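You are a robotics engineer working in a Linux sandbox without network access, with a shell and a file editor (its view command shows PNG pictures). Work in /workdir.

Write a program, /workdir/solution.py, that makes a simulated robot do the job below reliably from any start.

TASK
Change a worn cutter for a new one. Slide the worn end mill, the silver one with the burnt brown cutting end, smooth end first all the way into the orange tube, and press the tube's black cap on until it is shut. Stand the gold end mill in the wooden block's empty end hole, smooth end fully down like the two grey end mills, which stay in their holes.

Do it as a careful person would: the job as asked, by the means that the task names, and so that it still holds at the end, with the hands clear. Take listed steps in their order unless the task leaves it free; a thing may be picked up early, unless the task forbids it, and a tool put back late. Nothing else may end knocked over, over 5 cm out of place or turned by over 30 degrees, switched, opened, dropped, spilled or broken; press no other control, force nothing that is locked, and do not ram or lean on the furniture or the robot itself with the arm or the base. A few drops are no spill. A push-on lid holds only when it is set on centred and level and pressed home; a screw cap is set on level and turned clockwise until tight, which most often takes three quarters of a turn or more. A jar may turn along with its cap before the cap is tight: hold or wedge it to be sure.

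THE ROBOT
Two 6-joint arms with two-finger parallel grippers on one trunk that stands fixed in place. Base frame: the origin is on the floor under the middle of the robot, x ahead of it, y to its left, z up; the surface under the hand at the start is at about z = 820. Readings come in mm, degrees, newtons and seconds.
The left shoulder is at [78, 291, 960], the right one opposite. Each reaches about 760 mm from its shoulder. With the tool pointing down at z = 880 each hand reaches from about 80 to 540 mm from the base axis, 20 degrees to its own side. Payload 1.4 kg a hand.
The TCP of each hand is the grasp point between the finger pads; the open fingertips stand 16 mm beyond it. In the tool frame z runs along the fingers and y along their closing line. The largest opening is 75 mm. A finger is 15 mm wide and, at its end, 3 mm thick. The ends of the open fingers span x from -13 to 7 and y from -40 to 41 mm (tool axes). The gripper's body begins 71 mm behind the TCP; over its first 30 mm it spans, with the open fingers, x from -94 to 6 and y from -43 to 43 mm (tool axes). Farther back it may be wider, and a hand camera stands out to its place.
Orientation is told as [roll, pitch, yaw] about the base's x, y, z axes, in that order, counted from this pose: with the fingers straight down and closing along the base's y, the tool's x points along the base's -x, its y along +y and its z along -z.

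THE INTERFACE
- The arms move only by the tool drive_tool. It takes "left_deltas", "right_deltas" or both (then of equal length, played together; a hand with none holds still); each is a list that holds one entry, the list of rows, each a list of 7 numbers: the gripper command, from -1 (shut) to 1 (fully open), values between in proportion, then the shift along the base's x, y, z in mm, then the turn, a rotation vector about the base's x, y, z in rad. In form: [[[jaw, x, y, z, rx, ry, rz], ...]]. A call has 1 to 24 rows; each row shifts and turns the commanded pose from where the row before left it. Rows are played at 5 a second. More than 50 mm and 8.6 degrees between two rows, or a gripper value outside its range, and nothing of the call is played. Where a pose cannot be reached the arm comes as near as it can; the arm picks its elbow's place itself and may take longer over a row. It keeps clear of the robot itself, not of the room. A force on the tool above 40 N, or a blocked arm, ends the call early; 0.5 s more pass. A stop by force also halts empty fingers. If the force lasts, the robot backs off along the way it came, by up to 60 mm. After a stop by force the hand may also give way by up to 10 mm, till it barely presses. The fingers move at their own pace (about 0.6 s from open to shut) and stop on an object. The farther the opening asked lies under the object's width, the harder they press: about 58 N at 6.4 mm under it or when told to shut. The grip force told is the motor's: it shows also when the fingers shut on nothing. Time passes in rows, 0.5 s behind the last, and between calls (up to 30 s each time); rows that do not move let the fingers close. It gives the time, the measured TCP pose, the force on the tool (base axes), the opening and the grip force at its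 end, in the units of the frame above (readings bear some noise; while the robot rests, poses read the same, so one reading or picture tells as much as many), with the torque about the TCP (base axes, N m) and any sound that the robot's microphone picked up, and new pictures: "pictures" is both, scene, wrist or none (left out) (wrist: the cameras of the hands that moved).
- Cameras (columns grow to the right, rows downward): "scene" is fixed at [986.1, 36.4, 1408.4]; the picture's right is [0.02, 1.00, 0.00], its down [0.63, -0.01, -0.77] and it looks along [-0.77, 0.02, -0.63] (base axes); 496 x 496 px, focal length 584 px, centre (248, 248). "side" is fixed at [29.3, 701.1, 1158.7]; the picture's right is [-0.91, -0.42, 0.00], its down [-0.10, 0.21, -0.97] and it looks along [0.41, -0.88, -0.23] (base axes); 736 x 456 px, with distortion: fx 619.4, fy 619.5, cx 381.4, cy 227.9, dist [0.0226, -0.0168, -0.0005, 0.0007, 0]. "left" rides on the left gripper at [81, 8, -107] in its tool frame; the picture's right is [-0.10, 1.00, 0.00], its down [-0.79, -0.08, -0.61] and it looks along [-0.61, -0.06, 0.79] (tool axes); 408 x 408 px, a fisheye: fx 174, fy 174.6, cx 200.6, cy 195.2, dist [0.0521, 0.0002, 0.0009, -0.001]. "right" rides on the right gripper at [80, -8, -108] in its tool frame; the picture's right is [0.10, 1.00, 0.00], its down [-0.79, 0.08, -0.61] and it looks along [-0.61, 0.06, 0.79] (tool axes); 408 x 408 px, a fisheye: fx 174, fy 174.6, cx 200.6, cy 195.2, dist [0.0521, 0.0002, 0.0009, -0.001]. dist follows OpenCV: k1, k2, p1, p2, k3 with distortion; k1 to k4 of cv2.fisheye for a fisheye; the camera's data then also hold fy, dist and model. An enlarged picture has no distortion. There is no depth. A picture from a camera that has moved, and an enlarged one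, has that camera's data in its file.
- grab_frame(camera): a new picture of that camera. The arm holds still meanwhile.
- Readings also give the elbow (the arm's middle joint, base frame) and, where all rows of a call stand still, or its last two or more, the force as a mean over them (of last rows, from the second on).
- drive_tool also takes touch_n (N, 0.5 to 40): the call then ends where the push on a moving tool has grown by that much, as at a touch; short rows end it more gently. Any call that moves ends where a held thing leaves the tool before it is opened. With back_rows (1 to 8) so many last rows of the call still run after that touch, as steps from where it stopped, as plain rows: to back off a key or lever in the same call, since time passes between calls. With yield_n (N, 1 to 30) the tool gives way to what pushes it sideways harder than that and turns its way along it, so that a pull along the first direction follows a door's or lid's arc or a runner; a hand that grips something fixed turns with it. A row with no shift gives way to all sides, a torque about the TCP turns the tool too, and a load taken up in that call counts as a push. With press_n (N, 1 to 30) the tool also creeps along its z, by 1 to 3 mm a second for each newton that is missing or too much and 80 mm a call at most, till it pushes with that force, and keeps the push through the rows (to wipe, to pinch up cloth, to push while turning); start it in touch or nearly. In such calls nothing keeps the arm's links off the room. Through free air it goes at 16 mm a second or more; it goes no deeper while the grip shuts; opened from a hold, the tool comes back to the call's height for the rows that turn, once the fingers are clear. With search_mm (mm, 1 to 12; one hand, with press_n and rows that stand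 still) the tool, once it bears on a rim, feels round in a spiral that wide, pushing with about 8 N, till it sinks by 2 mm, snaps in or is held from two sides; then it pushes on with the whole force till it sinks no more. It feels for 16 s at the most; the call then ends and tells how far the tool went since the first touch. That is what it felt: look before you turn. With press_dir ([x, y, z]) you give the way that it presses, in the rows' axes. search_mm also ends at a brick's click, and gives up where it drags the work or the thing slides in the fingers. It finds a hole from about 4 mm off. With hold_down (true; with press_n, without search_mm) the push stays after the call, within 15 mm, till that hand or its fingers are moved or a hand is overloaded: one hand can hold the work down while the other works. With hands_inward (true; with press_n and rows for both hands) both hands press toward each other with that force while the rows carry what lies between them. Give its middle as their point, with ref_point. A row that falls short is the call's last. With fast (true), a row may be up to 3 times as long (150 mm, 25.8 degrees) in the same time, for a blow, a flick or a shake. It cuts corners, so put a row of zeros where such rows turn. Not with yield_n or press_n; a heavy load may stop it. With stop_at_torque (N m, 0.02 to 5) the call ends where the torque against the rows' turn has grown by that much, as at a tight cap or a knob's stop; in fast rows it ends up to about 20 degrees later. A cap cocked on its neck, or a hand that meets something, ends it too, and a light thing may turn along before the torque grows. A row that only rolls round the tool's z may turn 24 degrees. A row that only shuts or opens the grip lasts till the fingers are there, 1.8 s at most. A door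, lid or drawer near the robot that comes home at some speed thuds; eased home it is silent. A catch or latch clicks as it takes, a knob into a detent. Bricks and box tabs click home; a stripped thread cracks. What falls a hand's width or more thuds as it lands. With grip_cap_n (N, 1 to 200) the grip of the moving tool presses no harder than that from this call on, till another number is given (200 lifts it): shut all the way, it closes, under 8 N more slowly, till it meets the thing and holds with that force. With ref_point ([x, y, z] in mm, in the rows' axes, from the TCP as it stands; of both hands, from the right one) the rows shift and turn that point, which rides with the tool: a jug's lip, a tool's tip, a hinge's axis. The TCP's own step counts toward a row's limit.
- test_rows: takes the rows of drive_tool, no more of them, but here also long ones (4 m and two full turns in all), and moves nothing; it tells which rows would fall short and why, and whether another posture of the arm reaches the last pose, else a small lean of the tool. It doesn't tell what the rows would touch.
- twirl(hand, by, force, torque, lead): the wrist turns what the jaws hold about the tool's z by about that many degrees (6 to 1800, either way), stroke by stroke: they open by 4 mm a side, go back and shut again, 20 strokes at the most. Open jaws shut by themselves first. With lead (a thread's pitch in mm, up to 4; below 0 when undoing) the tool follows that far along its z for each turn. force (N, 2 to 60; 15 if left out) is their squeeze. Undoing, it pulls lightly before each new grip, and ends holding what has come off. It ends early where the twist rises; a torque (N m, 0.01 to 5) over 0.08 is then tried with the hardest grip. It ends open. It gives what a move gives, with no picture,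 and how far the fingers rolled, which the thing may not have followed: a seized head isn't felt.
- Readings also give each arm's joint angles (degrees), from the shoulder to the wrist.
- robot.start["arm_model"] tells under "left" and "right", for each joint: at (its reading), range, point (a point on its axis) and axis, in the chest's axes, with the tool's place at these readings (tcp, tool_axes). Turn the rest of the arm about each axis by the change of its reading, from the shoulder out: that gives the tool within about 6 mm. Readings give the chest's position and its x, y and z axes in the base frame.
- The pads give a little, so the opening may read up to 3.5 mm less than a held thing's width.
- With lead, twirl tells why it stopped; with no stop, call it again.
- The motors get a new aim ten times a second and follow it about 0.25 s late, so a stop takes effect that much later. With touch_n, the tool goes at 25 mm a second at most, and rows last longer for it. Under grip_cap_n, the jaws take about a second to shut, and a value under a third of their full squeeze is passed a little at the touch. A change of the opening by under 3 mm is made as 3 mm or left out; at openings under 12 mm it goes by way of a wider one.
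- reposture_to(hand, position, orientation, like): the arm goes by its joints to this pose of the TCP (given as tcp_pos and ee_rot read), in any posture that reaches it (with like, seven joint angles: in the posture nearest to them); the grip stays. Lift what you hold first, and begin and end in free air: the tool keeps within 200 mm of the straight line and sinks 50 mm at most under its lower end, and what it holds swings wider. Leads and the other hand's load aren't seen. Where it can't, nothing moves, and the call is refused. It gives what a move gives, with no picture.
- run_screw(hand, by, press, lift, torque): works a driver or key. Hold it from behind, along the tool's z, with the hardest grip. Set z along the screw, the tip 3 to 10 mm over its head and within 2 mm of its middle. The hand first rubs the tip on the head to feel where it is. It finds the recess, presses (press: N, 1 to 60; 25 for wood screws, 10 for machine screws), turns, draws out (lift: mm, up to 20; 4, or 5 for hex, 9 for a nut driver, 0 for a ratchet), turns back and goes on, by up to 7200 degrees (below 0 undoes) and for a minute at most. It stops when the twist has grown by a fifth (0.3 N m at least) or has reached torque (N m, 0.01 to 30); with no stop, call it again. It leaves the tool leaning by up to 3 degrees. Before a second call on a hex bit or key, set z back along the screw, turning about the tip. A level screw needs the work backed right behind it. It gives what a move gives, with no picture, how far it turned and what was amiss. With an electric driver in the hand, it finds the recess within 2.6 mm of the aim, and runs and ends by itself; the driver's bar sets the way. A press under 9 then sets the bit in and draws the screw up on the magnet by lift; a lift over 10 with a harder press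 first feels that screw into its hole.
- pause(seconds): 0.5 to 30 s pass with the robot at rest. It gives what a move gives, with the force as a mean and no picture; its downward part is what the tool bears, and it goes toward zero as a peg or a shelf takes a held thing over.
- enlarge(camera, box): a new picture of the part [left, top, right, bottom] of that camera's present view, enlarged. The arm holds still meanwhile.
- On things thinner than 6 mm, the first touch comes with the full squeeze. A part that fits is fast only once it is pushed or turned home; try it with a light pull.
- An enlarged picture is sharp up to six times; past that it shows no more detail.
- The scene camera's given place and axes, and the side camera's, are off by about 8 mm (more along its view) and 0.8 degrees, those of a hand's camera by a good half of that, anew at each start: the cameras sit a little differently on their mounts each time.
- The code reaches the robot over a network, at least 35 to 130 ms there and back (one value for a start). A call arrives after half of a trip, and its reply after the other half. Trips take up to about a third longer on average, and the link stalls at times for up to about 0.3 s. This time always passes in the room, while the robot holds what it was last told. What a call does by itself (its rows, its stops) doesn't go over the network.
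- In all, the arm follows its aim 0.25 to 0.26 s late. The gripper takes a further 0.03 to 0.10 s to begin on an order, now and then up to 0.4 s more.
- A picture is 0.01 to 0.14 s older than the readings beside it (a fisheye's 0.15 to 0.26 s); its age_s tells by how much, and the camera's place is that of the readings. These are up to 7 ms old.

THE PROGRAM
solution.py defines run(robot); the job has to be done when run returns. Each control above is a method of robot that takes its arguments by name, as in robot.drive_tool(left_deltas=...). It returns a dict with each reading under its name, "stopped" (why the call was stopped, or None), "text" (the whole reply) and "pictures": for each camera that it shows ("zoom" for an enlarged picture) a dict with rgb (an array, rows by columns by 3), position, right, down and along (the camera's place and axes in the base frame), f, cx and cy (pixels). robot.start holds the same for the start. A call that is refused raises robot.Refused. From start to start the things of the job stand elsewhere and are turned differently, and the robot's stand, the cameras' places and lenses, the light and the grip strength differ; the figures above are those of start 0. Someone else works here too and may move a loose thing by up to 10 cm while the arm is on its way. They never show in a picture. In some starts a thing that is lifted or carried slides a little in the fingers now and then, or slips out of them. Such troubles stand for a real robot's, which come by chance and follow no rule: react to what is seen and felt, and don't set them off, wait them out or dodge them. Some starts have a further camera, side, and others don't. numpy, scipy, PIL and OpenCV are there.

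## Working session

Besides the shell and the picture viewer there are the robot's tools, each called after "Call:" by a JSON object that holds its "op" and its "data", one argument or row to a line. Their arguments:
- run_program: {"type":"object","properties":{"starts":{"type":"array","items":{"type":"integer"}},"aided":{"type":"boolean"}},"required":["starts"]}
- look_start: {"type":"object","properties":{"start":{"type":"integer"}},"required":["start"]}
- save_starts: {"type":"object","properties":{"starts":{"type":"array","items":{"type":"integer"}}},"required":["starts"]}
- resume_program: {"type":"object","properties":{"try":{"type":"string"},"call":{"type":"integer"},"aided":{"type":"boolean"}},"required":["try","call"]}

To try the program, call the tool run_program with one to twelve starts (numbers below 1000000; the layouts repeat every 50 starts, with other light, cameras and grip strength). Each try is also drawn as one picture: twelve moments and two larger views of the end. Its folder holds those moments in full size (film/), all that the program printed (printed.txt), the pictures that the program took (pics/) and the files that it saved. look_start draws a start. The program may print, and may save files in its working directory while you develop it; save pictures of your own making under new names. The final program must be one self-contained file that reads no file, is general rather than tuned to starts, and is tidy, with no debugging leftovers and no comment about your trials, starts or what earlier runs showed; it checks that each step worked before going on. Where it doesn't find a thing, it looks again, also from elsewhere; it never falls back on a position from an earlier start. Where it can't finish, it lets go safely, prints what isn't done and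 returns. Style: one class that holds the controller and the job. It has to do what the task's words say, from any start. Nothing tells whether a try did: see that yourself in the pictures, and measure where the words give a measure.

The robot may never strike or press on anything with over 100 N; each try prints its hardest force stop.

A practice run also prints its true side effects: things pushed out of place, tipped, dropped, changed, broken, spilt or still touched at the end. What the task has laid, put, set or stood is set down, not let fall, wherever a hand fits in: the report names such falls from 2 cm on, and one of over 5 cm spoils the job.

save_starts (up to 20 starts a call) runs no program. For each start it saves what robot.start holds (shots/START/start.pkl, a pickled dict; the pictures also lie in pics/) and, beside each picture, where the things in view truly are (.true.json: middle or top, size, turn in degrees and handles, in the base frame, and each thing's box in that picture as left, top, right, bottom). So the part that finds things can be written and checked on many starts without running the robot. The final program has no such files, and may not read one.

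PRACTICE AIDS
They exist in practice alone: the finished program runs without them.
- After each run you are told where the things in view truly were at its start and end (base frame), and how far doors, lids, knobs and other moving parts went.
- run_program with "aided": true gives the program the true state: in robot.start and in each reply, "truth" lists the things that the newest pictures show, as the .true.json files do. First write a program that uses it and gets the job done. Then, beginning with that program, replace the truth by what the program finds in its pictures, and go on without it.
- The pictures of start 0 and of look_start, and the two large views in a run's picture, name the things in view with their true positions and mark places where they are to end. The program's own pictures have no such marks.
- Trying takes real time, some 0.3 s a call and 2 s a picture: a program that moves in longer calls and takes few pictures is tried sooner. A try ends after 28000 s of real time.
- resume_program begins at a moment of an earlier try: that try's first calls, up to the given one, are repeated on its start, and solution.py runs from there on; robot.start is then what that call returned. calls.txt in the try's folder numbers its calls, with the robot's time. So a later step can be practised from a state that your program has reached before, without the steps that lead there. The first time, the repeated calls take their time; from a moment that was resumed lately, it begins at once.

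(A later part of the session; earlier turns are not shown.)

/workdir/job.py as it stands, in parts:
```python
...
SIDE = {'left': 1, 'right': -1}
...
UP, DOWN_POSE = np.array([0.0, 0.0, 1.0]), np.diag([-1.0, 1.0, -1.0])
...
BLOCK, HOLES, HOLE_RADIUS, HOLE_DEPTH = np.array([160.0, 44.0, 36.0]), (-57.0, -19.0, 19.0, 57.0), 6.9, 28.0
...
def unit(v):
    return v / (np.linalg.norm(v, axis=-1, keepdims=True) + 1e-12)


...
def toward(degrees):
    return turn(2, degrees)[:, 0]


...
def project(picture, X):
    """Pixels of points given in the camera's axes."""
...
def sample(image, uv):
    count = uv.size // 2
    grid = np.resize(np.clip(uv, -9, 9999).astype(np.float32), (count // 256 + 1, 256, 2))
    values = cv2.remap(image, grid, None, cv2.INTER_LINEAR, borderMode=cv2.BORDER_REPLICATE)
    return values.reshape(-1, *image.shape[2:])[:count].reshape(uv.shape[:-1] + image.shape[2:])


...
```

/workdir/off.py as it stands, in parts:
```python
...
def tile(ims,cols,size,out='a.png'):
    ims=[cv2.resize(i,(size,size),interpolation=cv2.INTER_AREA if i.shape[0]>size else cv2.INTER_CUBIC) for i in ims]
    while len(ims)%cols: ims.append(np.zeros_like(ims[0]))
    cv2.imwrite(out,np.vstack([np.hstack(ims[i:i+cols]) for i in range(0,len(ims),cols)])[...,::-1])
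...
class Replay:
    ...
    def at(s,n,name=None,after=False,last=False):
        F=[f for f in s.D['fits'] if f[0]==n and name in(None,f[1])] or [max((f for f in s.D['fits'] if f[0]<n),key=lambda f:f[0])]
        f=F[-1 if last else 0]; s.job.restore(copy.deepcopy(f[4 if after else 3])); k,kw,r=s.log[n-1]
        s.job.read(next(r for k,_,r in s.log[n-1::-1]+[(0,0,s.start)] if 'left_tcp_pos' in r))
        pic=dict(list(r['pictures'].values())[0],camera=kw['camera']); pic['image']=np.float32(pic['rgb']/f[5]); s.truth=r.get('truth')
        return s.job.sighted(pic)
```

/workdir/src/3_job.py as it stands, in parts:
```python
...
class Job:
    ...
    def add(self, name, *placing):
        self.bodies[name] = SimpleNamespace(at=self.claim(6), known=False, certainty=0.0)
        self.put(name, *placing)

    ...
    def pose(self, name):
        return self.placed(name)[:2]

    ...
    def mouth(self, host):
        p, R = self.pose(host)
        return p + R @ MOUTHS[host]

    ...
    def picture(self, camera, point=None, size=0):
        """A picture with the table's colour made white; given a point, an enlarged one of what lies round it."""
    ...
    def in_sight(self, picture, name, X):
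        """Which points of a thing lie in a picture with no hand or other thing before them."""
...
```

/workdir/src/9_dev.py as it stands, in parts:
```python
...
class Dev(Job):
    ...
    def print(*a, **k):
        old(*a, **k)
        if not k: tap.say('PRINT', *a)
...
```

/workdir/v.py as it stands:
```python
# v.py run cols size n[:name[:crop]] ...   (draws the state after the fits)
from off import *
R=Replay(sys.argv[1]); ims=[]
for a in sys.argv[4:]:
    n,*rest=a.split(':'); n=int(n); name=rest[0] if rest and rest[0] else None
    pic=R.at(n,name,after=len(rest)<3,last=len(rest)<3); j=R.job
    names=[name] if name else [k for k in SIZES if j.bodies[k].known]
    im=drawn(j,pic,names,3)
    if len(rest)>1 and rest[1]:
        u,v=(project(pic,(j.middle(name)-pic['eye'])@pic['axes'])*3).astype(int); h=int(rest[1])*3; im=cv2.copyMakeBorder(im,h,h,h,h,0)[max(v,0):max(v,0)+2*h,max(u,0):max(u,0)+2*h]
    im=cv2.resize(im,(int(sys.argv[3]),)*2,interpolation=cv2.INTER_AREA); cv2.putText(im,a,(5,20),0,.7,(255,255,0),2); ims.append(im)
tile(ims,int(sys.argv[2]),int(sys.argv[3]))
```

```bash
cd /workdir; export OMP_NUM_THREADS=1; grep -nE "block" runs/023_start9/trace.txt | head -30 | cut -c1-220; python - <<'E'
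from off import *
R=Replay('023_start9')
print([(f[0],f[2]) for f in R.D['fits'] if f[1]=='block'][:30])
E
```

```text
7:[12 15s]   adopt scene block True [560.   0. 838.] -> [667.3  54.2 838. ] 279
8:[13 15s]   fit FAILED scene block 78 [0.57, 0.41]
18:[19 26s]   adopt scene block True [560.   0. 838.] -> [667.9  53.3 838. ] 280
19:[20 26s]   fit FAILED scene block 78 [0.6, 0.47]
22:[22 30s]   adopt left block True [560.   0. 838.] -> [673.6  63.8 838. ] 85
23:[23 30s]   adopt left block True [684.   65.5 838. ] -> [684.   65.5 838. ] 270
24:[23 30s]  inspect left block[14.7 -3.1  0. ] cert 0.07
25:[23 30s]  survey left cap[ 6.3 -6.1 -0. ] tube[ 7.1 -5.6  0. ] gold[ 8.2 -4.8 -0. ] worn[ 6.4 -5.4 -0. ] block[14.7 -3.1  0. ]
29:[31 48s]  survey scene cap[ 6.7 -9.6 -0. ] tube[ 8.7 -8.8  0. ] block[12.2 -7.   0. ] gold[ 9.9 -7.7 -0. ] worn[ 7.2 -8.3 -0. ]
30:[33 51s]  survey right cap[ 6.9 -7.5 -0. ] tube[ 9.1 -6.7  0. ] block[12.6 -5.   0. ] gold[10.1 -5.4 -0. ] worn[ 7.5 -6.3 -0. ]
33:[39 66s]  survey scene cap[ 7.  -7.3 -0. ] tube[ 9.4 -6.4  0. ] block[12.6 -4.7  0. ] gold[10.5 -5.4 -0. ] worn[ 7.5 -6.1 -0. ]
44:[51 88s]  survey scene cap[ 7.1 -6.8 -0. ] tube[ 9.5 -6.   0. ] block[12.6 -4.6  0. ] gold[10.8 -5.  -0. ]
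53:[65 120s]  survey scene cap[ 7.9 -7.3 -0. ] tube[10.4 -7.5  0.1] block[13.4 -6.7  0.1] gold[11.6 -6.2 -0.1] worn[ 8.7 -6.3 -0. ]
54:[66 120s]  survey left cap[ 8.4 -6.9 -0. ] tube[11.1 -7.6  0.1] block[13.7 -7.3  0. ] gold[12.  -6.2 -0.1] worn[ 9.3 -6.1 -0. ]
64:[79 146s]  survey scene cap[ 8.7 -7.3 -0. ] tube[11.1 -7.8  0.1] block[13.8 -7.5  0. ] gold[12.5 -6.5 -0.1]
65:[80 146s]  survey right cap[ 8.4 -7.  -0. ] tube[10.9 -7.6  0.1] block[13.8 -7.6  0.1] gold[12.4 -6.2 -0.1]
66:[81 146s]  survey left tube[11.2 -7.5  0.1] block[13.3 -7.5  0. ]
84:[107 183s]  survey scene cap[ 7.5 -7.3 -0. ] tube[10.  -7.3  0.1] block[12.4 -8.1  0. ] gold[11.6 -6.7 -0.1]
85:[108 183s]  survey left cap[ 7.5 -6.8 -0. ] tube[10.1 -7.1  0.1] block[12.3 -8.1  0. ] gold[11.5 -6.7 -0.1]
95:[120 207s]  survey scene tube[ 9.7 -7.   0.1] block[12.2 -7.9  0. ] gold[11.5 -6.4 -0.1]
96:[121 207s]  survey right tube[ 9.6 -7.1  0.1] block[12.2 -8.   0. ] gold[11.5 -6.3 -0.1]
97:[122 207s]  survey left tube[ 8.9 -6.5  0.1] block[11.1 -7.2  0. ] gold[10.6 -5.5 -0.1]
140:[173 278s]  survey scene tube[ 8.2 -5.9  0.2] block[10.  -6.7 -0. ] gold[ 9.6 -5.1 -0.1]
141:[174 278s]  survey left tube[ 8.1 -6.   0.2] block[ 9.9 -6.7 -0. ] gold[ 9.4 -4.9 -0.1]
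151:[186 302s]  survey scene tube[ 8.  -6.1  0.2] block[ 9.9 -6.6 -0. ]
152:[187 302s]  survey left tube[ 7.2 -5.7  0.2] block[ 9.4 -6.2  0. ]
158:[195 317s]  survey left tube[ 6.5 -6.1  0.1] block[ 9.  -6.6  0. ] gold[ 7.6 -4.1 -0. ]
160:[198 327s]  survey scene tube[ 6.6 -6.1  0.1] block[ 8.9 -6.5  0. ] gold[ 7.4 -4.3  0. ]
161:[199 327s]  survey left tube[ 6.1 -6.1  0.1] block[ 8.5 -6.2  0. ] gold[ 7.2 -4.3 -0. ]
171:[212 355s]  survey scene tube[ 6.3 -6.3  0.1] block[ 8.6 -6.4  0. ]
[(10, True), (13, False), (19, True), (20, False), (22, True), (23, True), (23, True), (31, True), (33, True), (39, True), (51, True), (65, True), (66, True), (79, True), (80, True), (81, True), (107, True), (108, True), (120, True), (121, True), (122, True), (173, True), (174, True), (186, True), (187, True), (195, True), (198, True), (199, True), (212, True), (213, True)]
```

```bash
cd /workdir; export OMP_NUM_THREADS=1; python v.py 023_start9 3 480 13:block 23:block 187:block 213:block 33:block 31:block:60
```

```text
(no output)
```

View /workdir/a.png

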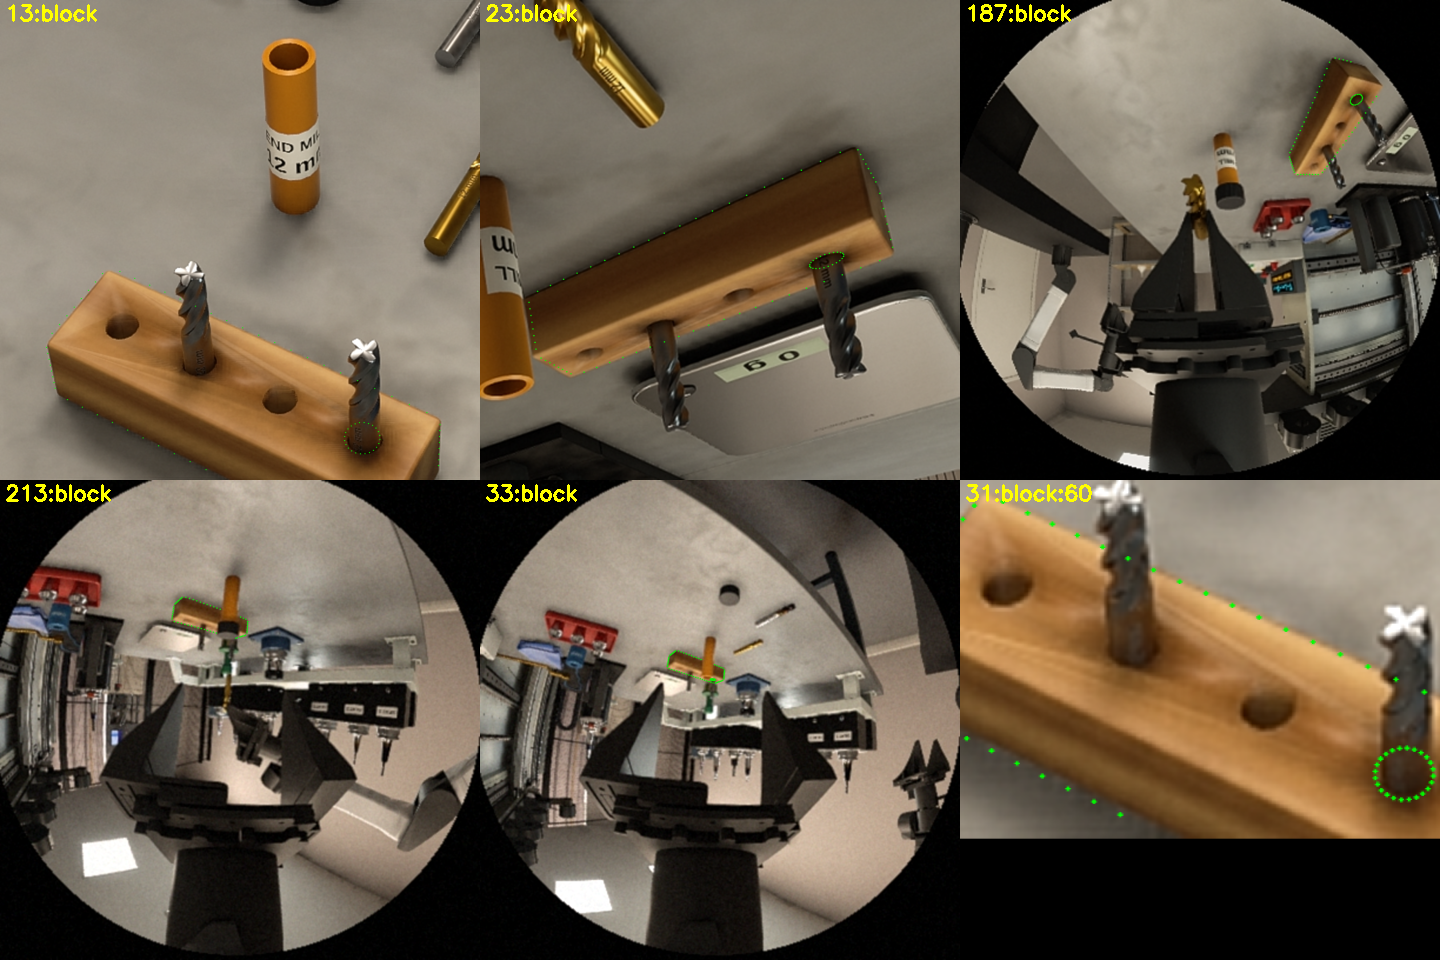

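```bash
cd /workdir; export OMP_NUM_THREADS=1; cat > t_dir.py <<'E'
from off import *
def bars(j,picture):
    p,R=j.pose('block'); out=[]
    for x in HOLES:
        column = p + R @ [x,0,BLOCK[2]] + np.arange(10,50,4)[:,None]*UP
        side = unit(np.cross(UP, column[0]-picture['eye']))
        X = column[:,None] + np.array([-11,-3,0,3,11])[:,None]*side
        red = sample(picture['image'], project(picture,(X-picture['eye'])@picture['axes']))[...,0]
        around=red[:,[0,4]].min(1)
        resp=np.clip((around-red[:,1:4].mean(1))/(around+0.15),0,0.4)/0.4
        vis=j.in_sight(picture,'block',column)
        out.append((resp*vis).sum()/max(vis.sum(),1) if vis.sum()>=4 else np.nan)
    return np.array(out)
np.set_printoptions(precision=2)
for run in sys.argv[1:]:
    R=Replay(run); j=R.job; L=[]
    for f in R.D['fits']:
        if f[1]!='block' or not f[2] or f[0]>260: continue
        pic=R.at(f[0],'block',after=True,last=True); b=bars(j,pic); 
        ev=np.nansum([b[3]-b[0],b[1]-b[2]])/2
        L.append(f"{f[0]}{pic['camera'][0]}{'z' if 'model' not in pic and pic['f']>600 or pic['camera']!='scene' and pic.get('model')!='fisheye' else ''}:{ev:.2f}")
    print(run,' '.join(L))
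E
python t_dir.py 023_start9 023_start0 023_start22 021_start3 019_start13 019_start25 019_start4 018_start28
```

```text
023_start9 10sz:-0.91 19sz:-0.90 22l:0.61 23lz:-0.58 23lz:-0.58 31sz:-0.90 33r:-0.39 39sz:-0.90 51sz:-0.87 65sz:-0.90 66l:-0.96 79sz:-0.81 80r:-0.56 81l:-0.73 107sz:-0.92 108l:-0.69 120sz:-0.82 121r:-0.68 122l:-0.75 173sz:-0.82 174l:-0.55 186sz:-0.83 187l:-0.98 195l:-0.98 198sz:-0.90 199l:-0.97 212sz:-0.90 213r:-0.45 213r:-0.45 214l:-0.92 219lz:-0.54 220rz:-0.28 221sz:0.00 234sz:-0.94 235sz:-0.93 236r:-0.46 236r:-0.46 241lz:-0.35 242rz:-0.32 255sz:-0.96 256sz:-0.96 257r:-0.38 257r:-0.38
023_start0 10s:0.97 13sz:0.97 19s:0.91 21l:0.68 23l:0.48 29s:0.97 31r:0.57 33r:0.00 37s:0.93 38l:0.38 48s:0.89 57l:0.00 62s:0.97 63r:0.00 80s:0.97 81l:0.60 82r:0.29 115s:0.97 116l:0.82 128s:0.92 129r:0.35 130l:0.91 173s:0.85 174l:0.46 185s:0.92 194l:0.47 200s:0.96 201r:0.00 217s:0.94 218l:0.63 224lz:0.19 225rz:0.45 226sz:0.00 229lz:0.25 230rz:0.45 231sz:0.00 240lz:0.21 241rz:0.45 242sz:0.00 247lz:0.18 248rz:0.45 249sz:0.00
023_start22 20l:-0.64 21lz:0.61 21lz:0.61 23l:0.31 29sz:0.89 31r:0.46 33r:0.32 37sz:0.87 38l:0.36 49sz:0.83 62sz:0.87 63l:0.98 75sz:0.82 76r:0.54 77l:0.63 112sz:0.88 113l:0.70 125sz:0.80 126r:0.58 127l:0.72 182sz:0.82 183l:0.28 197sz:0.87 198l:0.89 208l:0.93 211sz:0.88 212l:0.97 227sz:0.82 228r:0.64 228r:0.64 235lz:0.00 236rz:0.27 237sz:0.00 241lz:0.00 242rz:0.24 243sz:0.00 248lz:0.00 249rz:0.24 250sz:0.00
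021_start3 8s:0.64 11sz:0.54 17s:0.65 20l:0.70 22l:0.49 27s:0.63 29r:0.43 31r:0.00 34s:0.63 35l:0.36 46s:0.59 47l:0.48 55l:0.98 58s:0.60 59l:0.99 71s:0.62 100s:0.62 101r:0.00 112s:0.62 113l:0.57 151l:0.57 175s:0.56 176l:-0.01 187s:0.62 188l:0.81 198l:0.37 203s:0.62 204r:0.00 210s:0.61 216s:0.62 217l:0.76 228s:0.62 229l:0.56 238l:0.51 243s:0.61 258s:0.63 259l:0.57Traceback (most recent call last):
  File "/workdir/t_dir.py", line 16, in <module>
    R=Replay(run); j=R.job; L=[]
  File "/workdir/off.py", line 36, in __init__
    s.D=pickle.load(open(glob.glob(f'runs/{run}*/log.pkl')[0],'rb')); s.start=s.D['start']; s.log=s.D['log']
                                                                              ~~~^^^^^^^^^
TypeError: list indices must be integers or slices, not str
```

```bash
cd /workdir; export OMP_NUM_THREADS=1; python - <<'E'
from off import *
ims=[]
for run in ('023_start0','023_start22','023_start9'):
    R=Replay(run); j=R.job; got={}
    for f in R.D['fits']:
        if f[1]!='tube' or not f[2] or f[0]>230: continue
        pic=R.at(f[0],'tube',after=True,last=True)
        if j.bodies['cap'].holder=='tube': break
        m=j.mouth('tube'); v=pic['eye']-m; res=pic['f']/np.linalg.norm(v)
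        if not j.in_sight(pic,'tube',m[None]+[[0,0,0],[0,5,0],[0,-5,0]]).all(): continue
        key=(j.bodies['worn'].holder=='tube',pic['camera']=='scene')
        if j.bodies['worn'].holder in SIDE and np.linalg.norm(j.pose('worn')[0]-m)<40: continue
        sc=res*v[2]/np.linalg.norm(v)
        if key not in got or sc>got[key][0]:
            u=project(pic,(m-pic['eye'])@pic['axes']); h=int(18*res)
            im=cv2.resize(cv2.getRectSubPix(pic['rgb'],(2*h,2*h),tuple(u.astype(float))),(240,240),interpolation=cv2.INTER_CUBIC); cv2.putText(im,f"{f[0]} {'full' if key[0] else 'empty'} {pic['camera']}",(3,15),0,.5,(255,255,0),1); got[key]=(sc,im)
    ims+=[got.get(k,(0,np.zeros((240,240,3),np.uint8)))[1] for k in ((0,1),(1,1),(0,0),(1,0))]
tile(ims,4,240)
E
```

```text
(no output)
```

View /workdir/a.png

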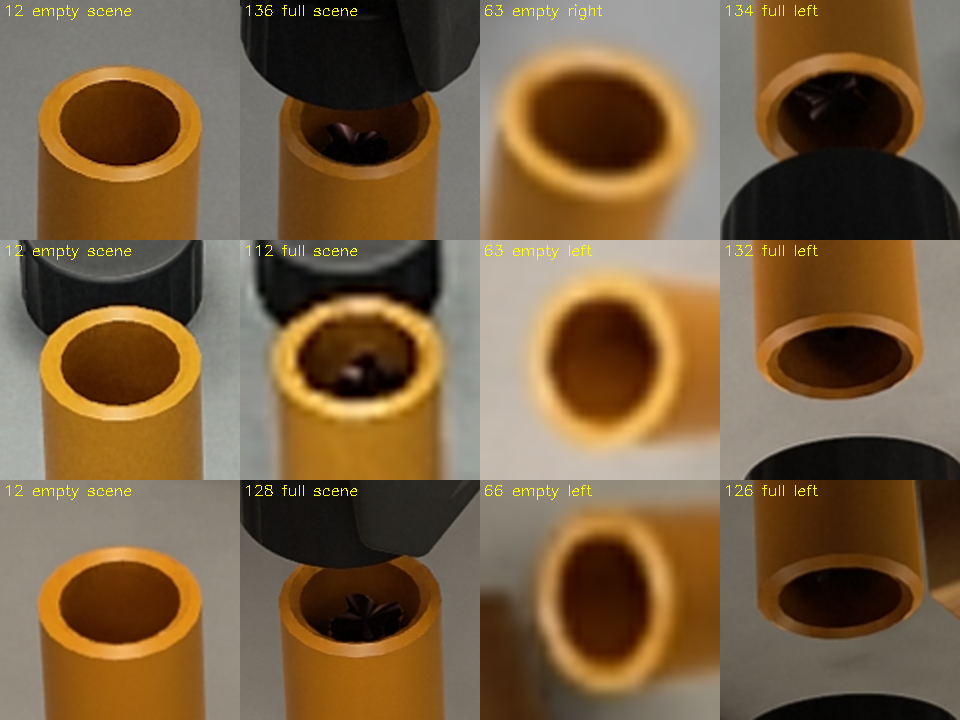

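```bash
cd /workdir; export OMP_NUM_THREADS=1; cat > t_fill.py <<'E'
from off import *
for run in sys.argv[1:]:
    R=Replay(run); j=R.job; L={0:[],1:[]}; done=set()
    for f in R.D['fits']:
        if f[1]!='tube' or not f[2] or f[0]>230 or f[0] in done: continue
        done.add(f[0]); pic=R.at(f[0],'tube',after=True,last=True)
        if j.bodies['cap'].holder=='tube': break
        m=j.mouth('tube'); v=pic['eye']-m; res=pic['f']/np.linalg.norm(v); el=np.degrees(np.arcsin(v[2]/np.linalg.norm(v)))
        spots=m+np.array([r*toward(a) for r in (1.5,3,4.5,6,7) for a in range(0,360,15)])
        vis=j.in_sight(pic,'tube',spots)
        if vis.mean()<.8: continue
        if j.bodies['worn'].holder in SIDE and np.linalg.norm(j.pose('worn')[0]-m)<40: continue
        red=sample(pic['image'],project(pic,(spots[vis]-pic['eye'])@pic['axes']))[:,0]
        L[j.bodies['worn'].holder=='tube'].append(f"{pic['camera'][0]}{res:.1f}/{el:.0f}:{np.percentile(red,4)/np.percentile(red,80):.2f}")
    print(run,'\n EMPTY',' '.join(L[0]),'\n FULL',' '.join(L[1]))
E
python t_fill.py 023_start9 023_start0 023_start22 021_start3 021_start0 020_start3
```

```text
023_start9 
 EMPTY s0.9/43:0.76 s3.7/43:0.79 s0.9/43:0.77 l0.4/22:0.51 l0.6/29:0.47 s0.9/43:0.79 r0.4/21:0.80 s0.9/43:0.76 l0.6/24:0.52 s0.9/43:0.77 l0.8/34:0.56 l0.8/34:0.57 s0.9/43:0.77 l0.7/49:0.69 
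 FULL s0.9/43:0.27 l0.7/21:0.57 s0.9/43:0.31 r0.5/17:0.63 l1.1/35:0.57 l3.5/29:0.26 r2.5/16:0.55 s4.8/43:0.08 l3.6/26:0.44 r2.5/16:0.51 l3.6/25:0.39 r2.5/16:0.36 r2.5/16:0.49
023_start0 
 EMPTY s0.8/45:0.63 s3.7/45:0.65 s0.8/45:0.58 l0.5/27:0.43 l0.7/42:0.36 s0.8/45:0.60 r0.4/23:0.65 r0.6/31:0.41 s0.8/45:0.60 l0.6/31:0.60 s0.8/45:0.59 l0.7/36:0.43 s0.8/45:0.64 r0.8/51:0.64 
 FULL s0.8/45:0.16 l0.7/33:0.41 s0.8/45:0.18 r0.5/16:0.63 l1.0/51:0.40 l3.5/44:0.18 r2.4/16:0.76 r2.4/16:0.68 r2.4/16:0.70
023_start22 
 EMPTY s0.9/45:0.66 s3.7/45:0.72 s0.9/45:0.68 l0.4/22:0.47 l0.6/31:0.55 s0.9/45:0.71 r0.4/21:0.77 s0.9/45:0.68 l0.7/22:0.58 s0.9/45:0.69 l1.0/33:0.62 l0.9/34:0.62 s0.9/45:0.67 l0.8/59:0.56 
 FULL s0.9/45:0.16 l0.8/25:0.57 s0.9/45:0.32 r0.5/17:0.78 l1.1/37:0.43 l3.5/29:0.33 r2.6/17:0.69 l3.5/27:0.25 r2.6/17:0.67 l3.5/26:0.21 r2.6/17:0.68
021_start3 
 EMPTY s0.7/59:0.53 s3.7/59:0.51 s0.7/59:0.59 l0.4/23:0.65 l0.6/35:0.51 s0.7/59:0.52 r0.7/40:0.54 r1.2/73:0.33 s0.7/59:0.56 l0.6/28:0.41 s0.7/59:0.55 s0.7/59:0.55 
 FULL s0.7/59:0.23 r1.0/46:0.44 s0.7/59:0.28 r1.1/49:0.49 r2.0/43:0.45
021_start0 
 EMPTY s0.8/45:0.63 s3.7/45:0.66 s0.8/45:0.59 l0.5/27:0.49 l0.7/42:0.35 s0.8/45:0.59 r0.4/23:0.69 r0.6/31:0.43 s0.8/45:0.58 l0.6/27:0.54 s0.8/45:0.59 s0.8/45:0.62 l0.6/29:0.48 s0.8/45:0.61 l0.7/35:0.46 l0.7/34:0.49 s0.8/45:0.62 l0.7/50:0.57 s0.8/45:0.65 s0.8/45:0.63 l0.7/50:0.63 s0.8/45:0.63 s0.8/45:0.63 l0.7/50:0.61 
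 FULL s0.8/45:0.13 l0.7/33:0.52 s0.8/45:0.28 r0.5/17:0.61 l1.0/51:0.46 l2.1/44:0.22 r2.2/17:0.60 r2.3/17:0.66 r2.3/17:0.62
020_start3 
 EMPTY s0.7/60:0.55 s0.7/60:0.54 l0.4/23:0.71 l0.7/34:0.58 s0.7/60:0.54 r0.7/40:0.51 r1.2/74:0.32 s0.7/60:0.57 r0.6/37:0.62 s0.7/60:0.57 s0.7/60:0.57 l0.6/27:0.51 s0.7/60:0.57 l0.6/28:0.43 s0.7/60:0.57 
 FULL s0.7/60:0.48 s0.7/60:0.36 l0.3/22:0.83 r2.0/44:0.33 l1.2/22:0.10 l1.2/22:0.09
```

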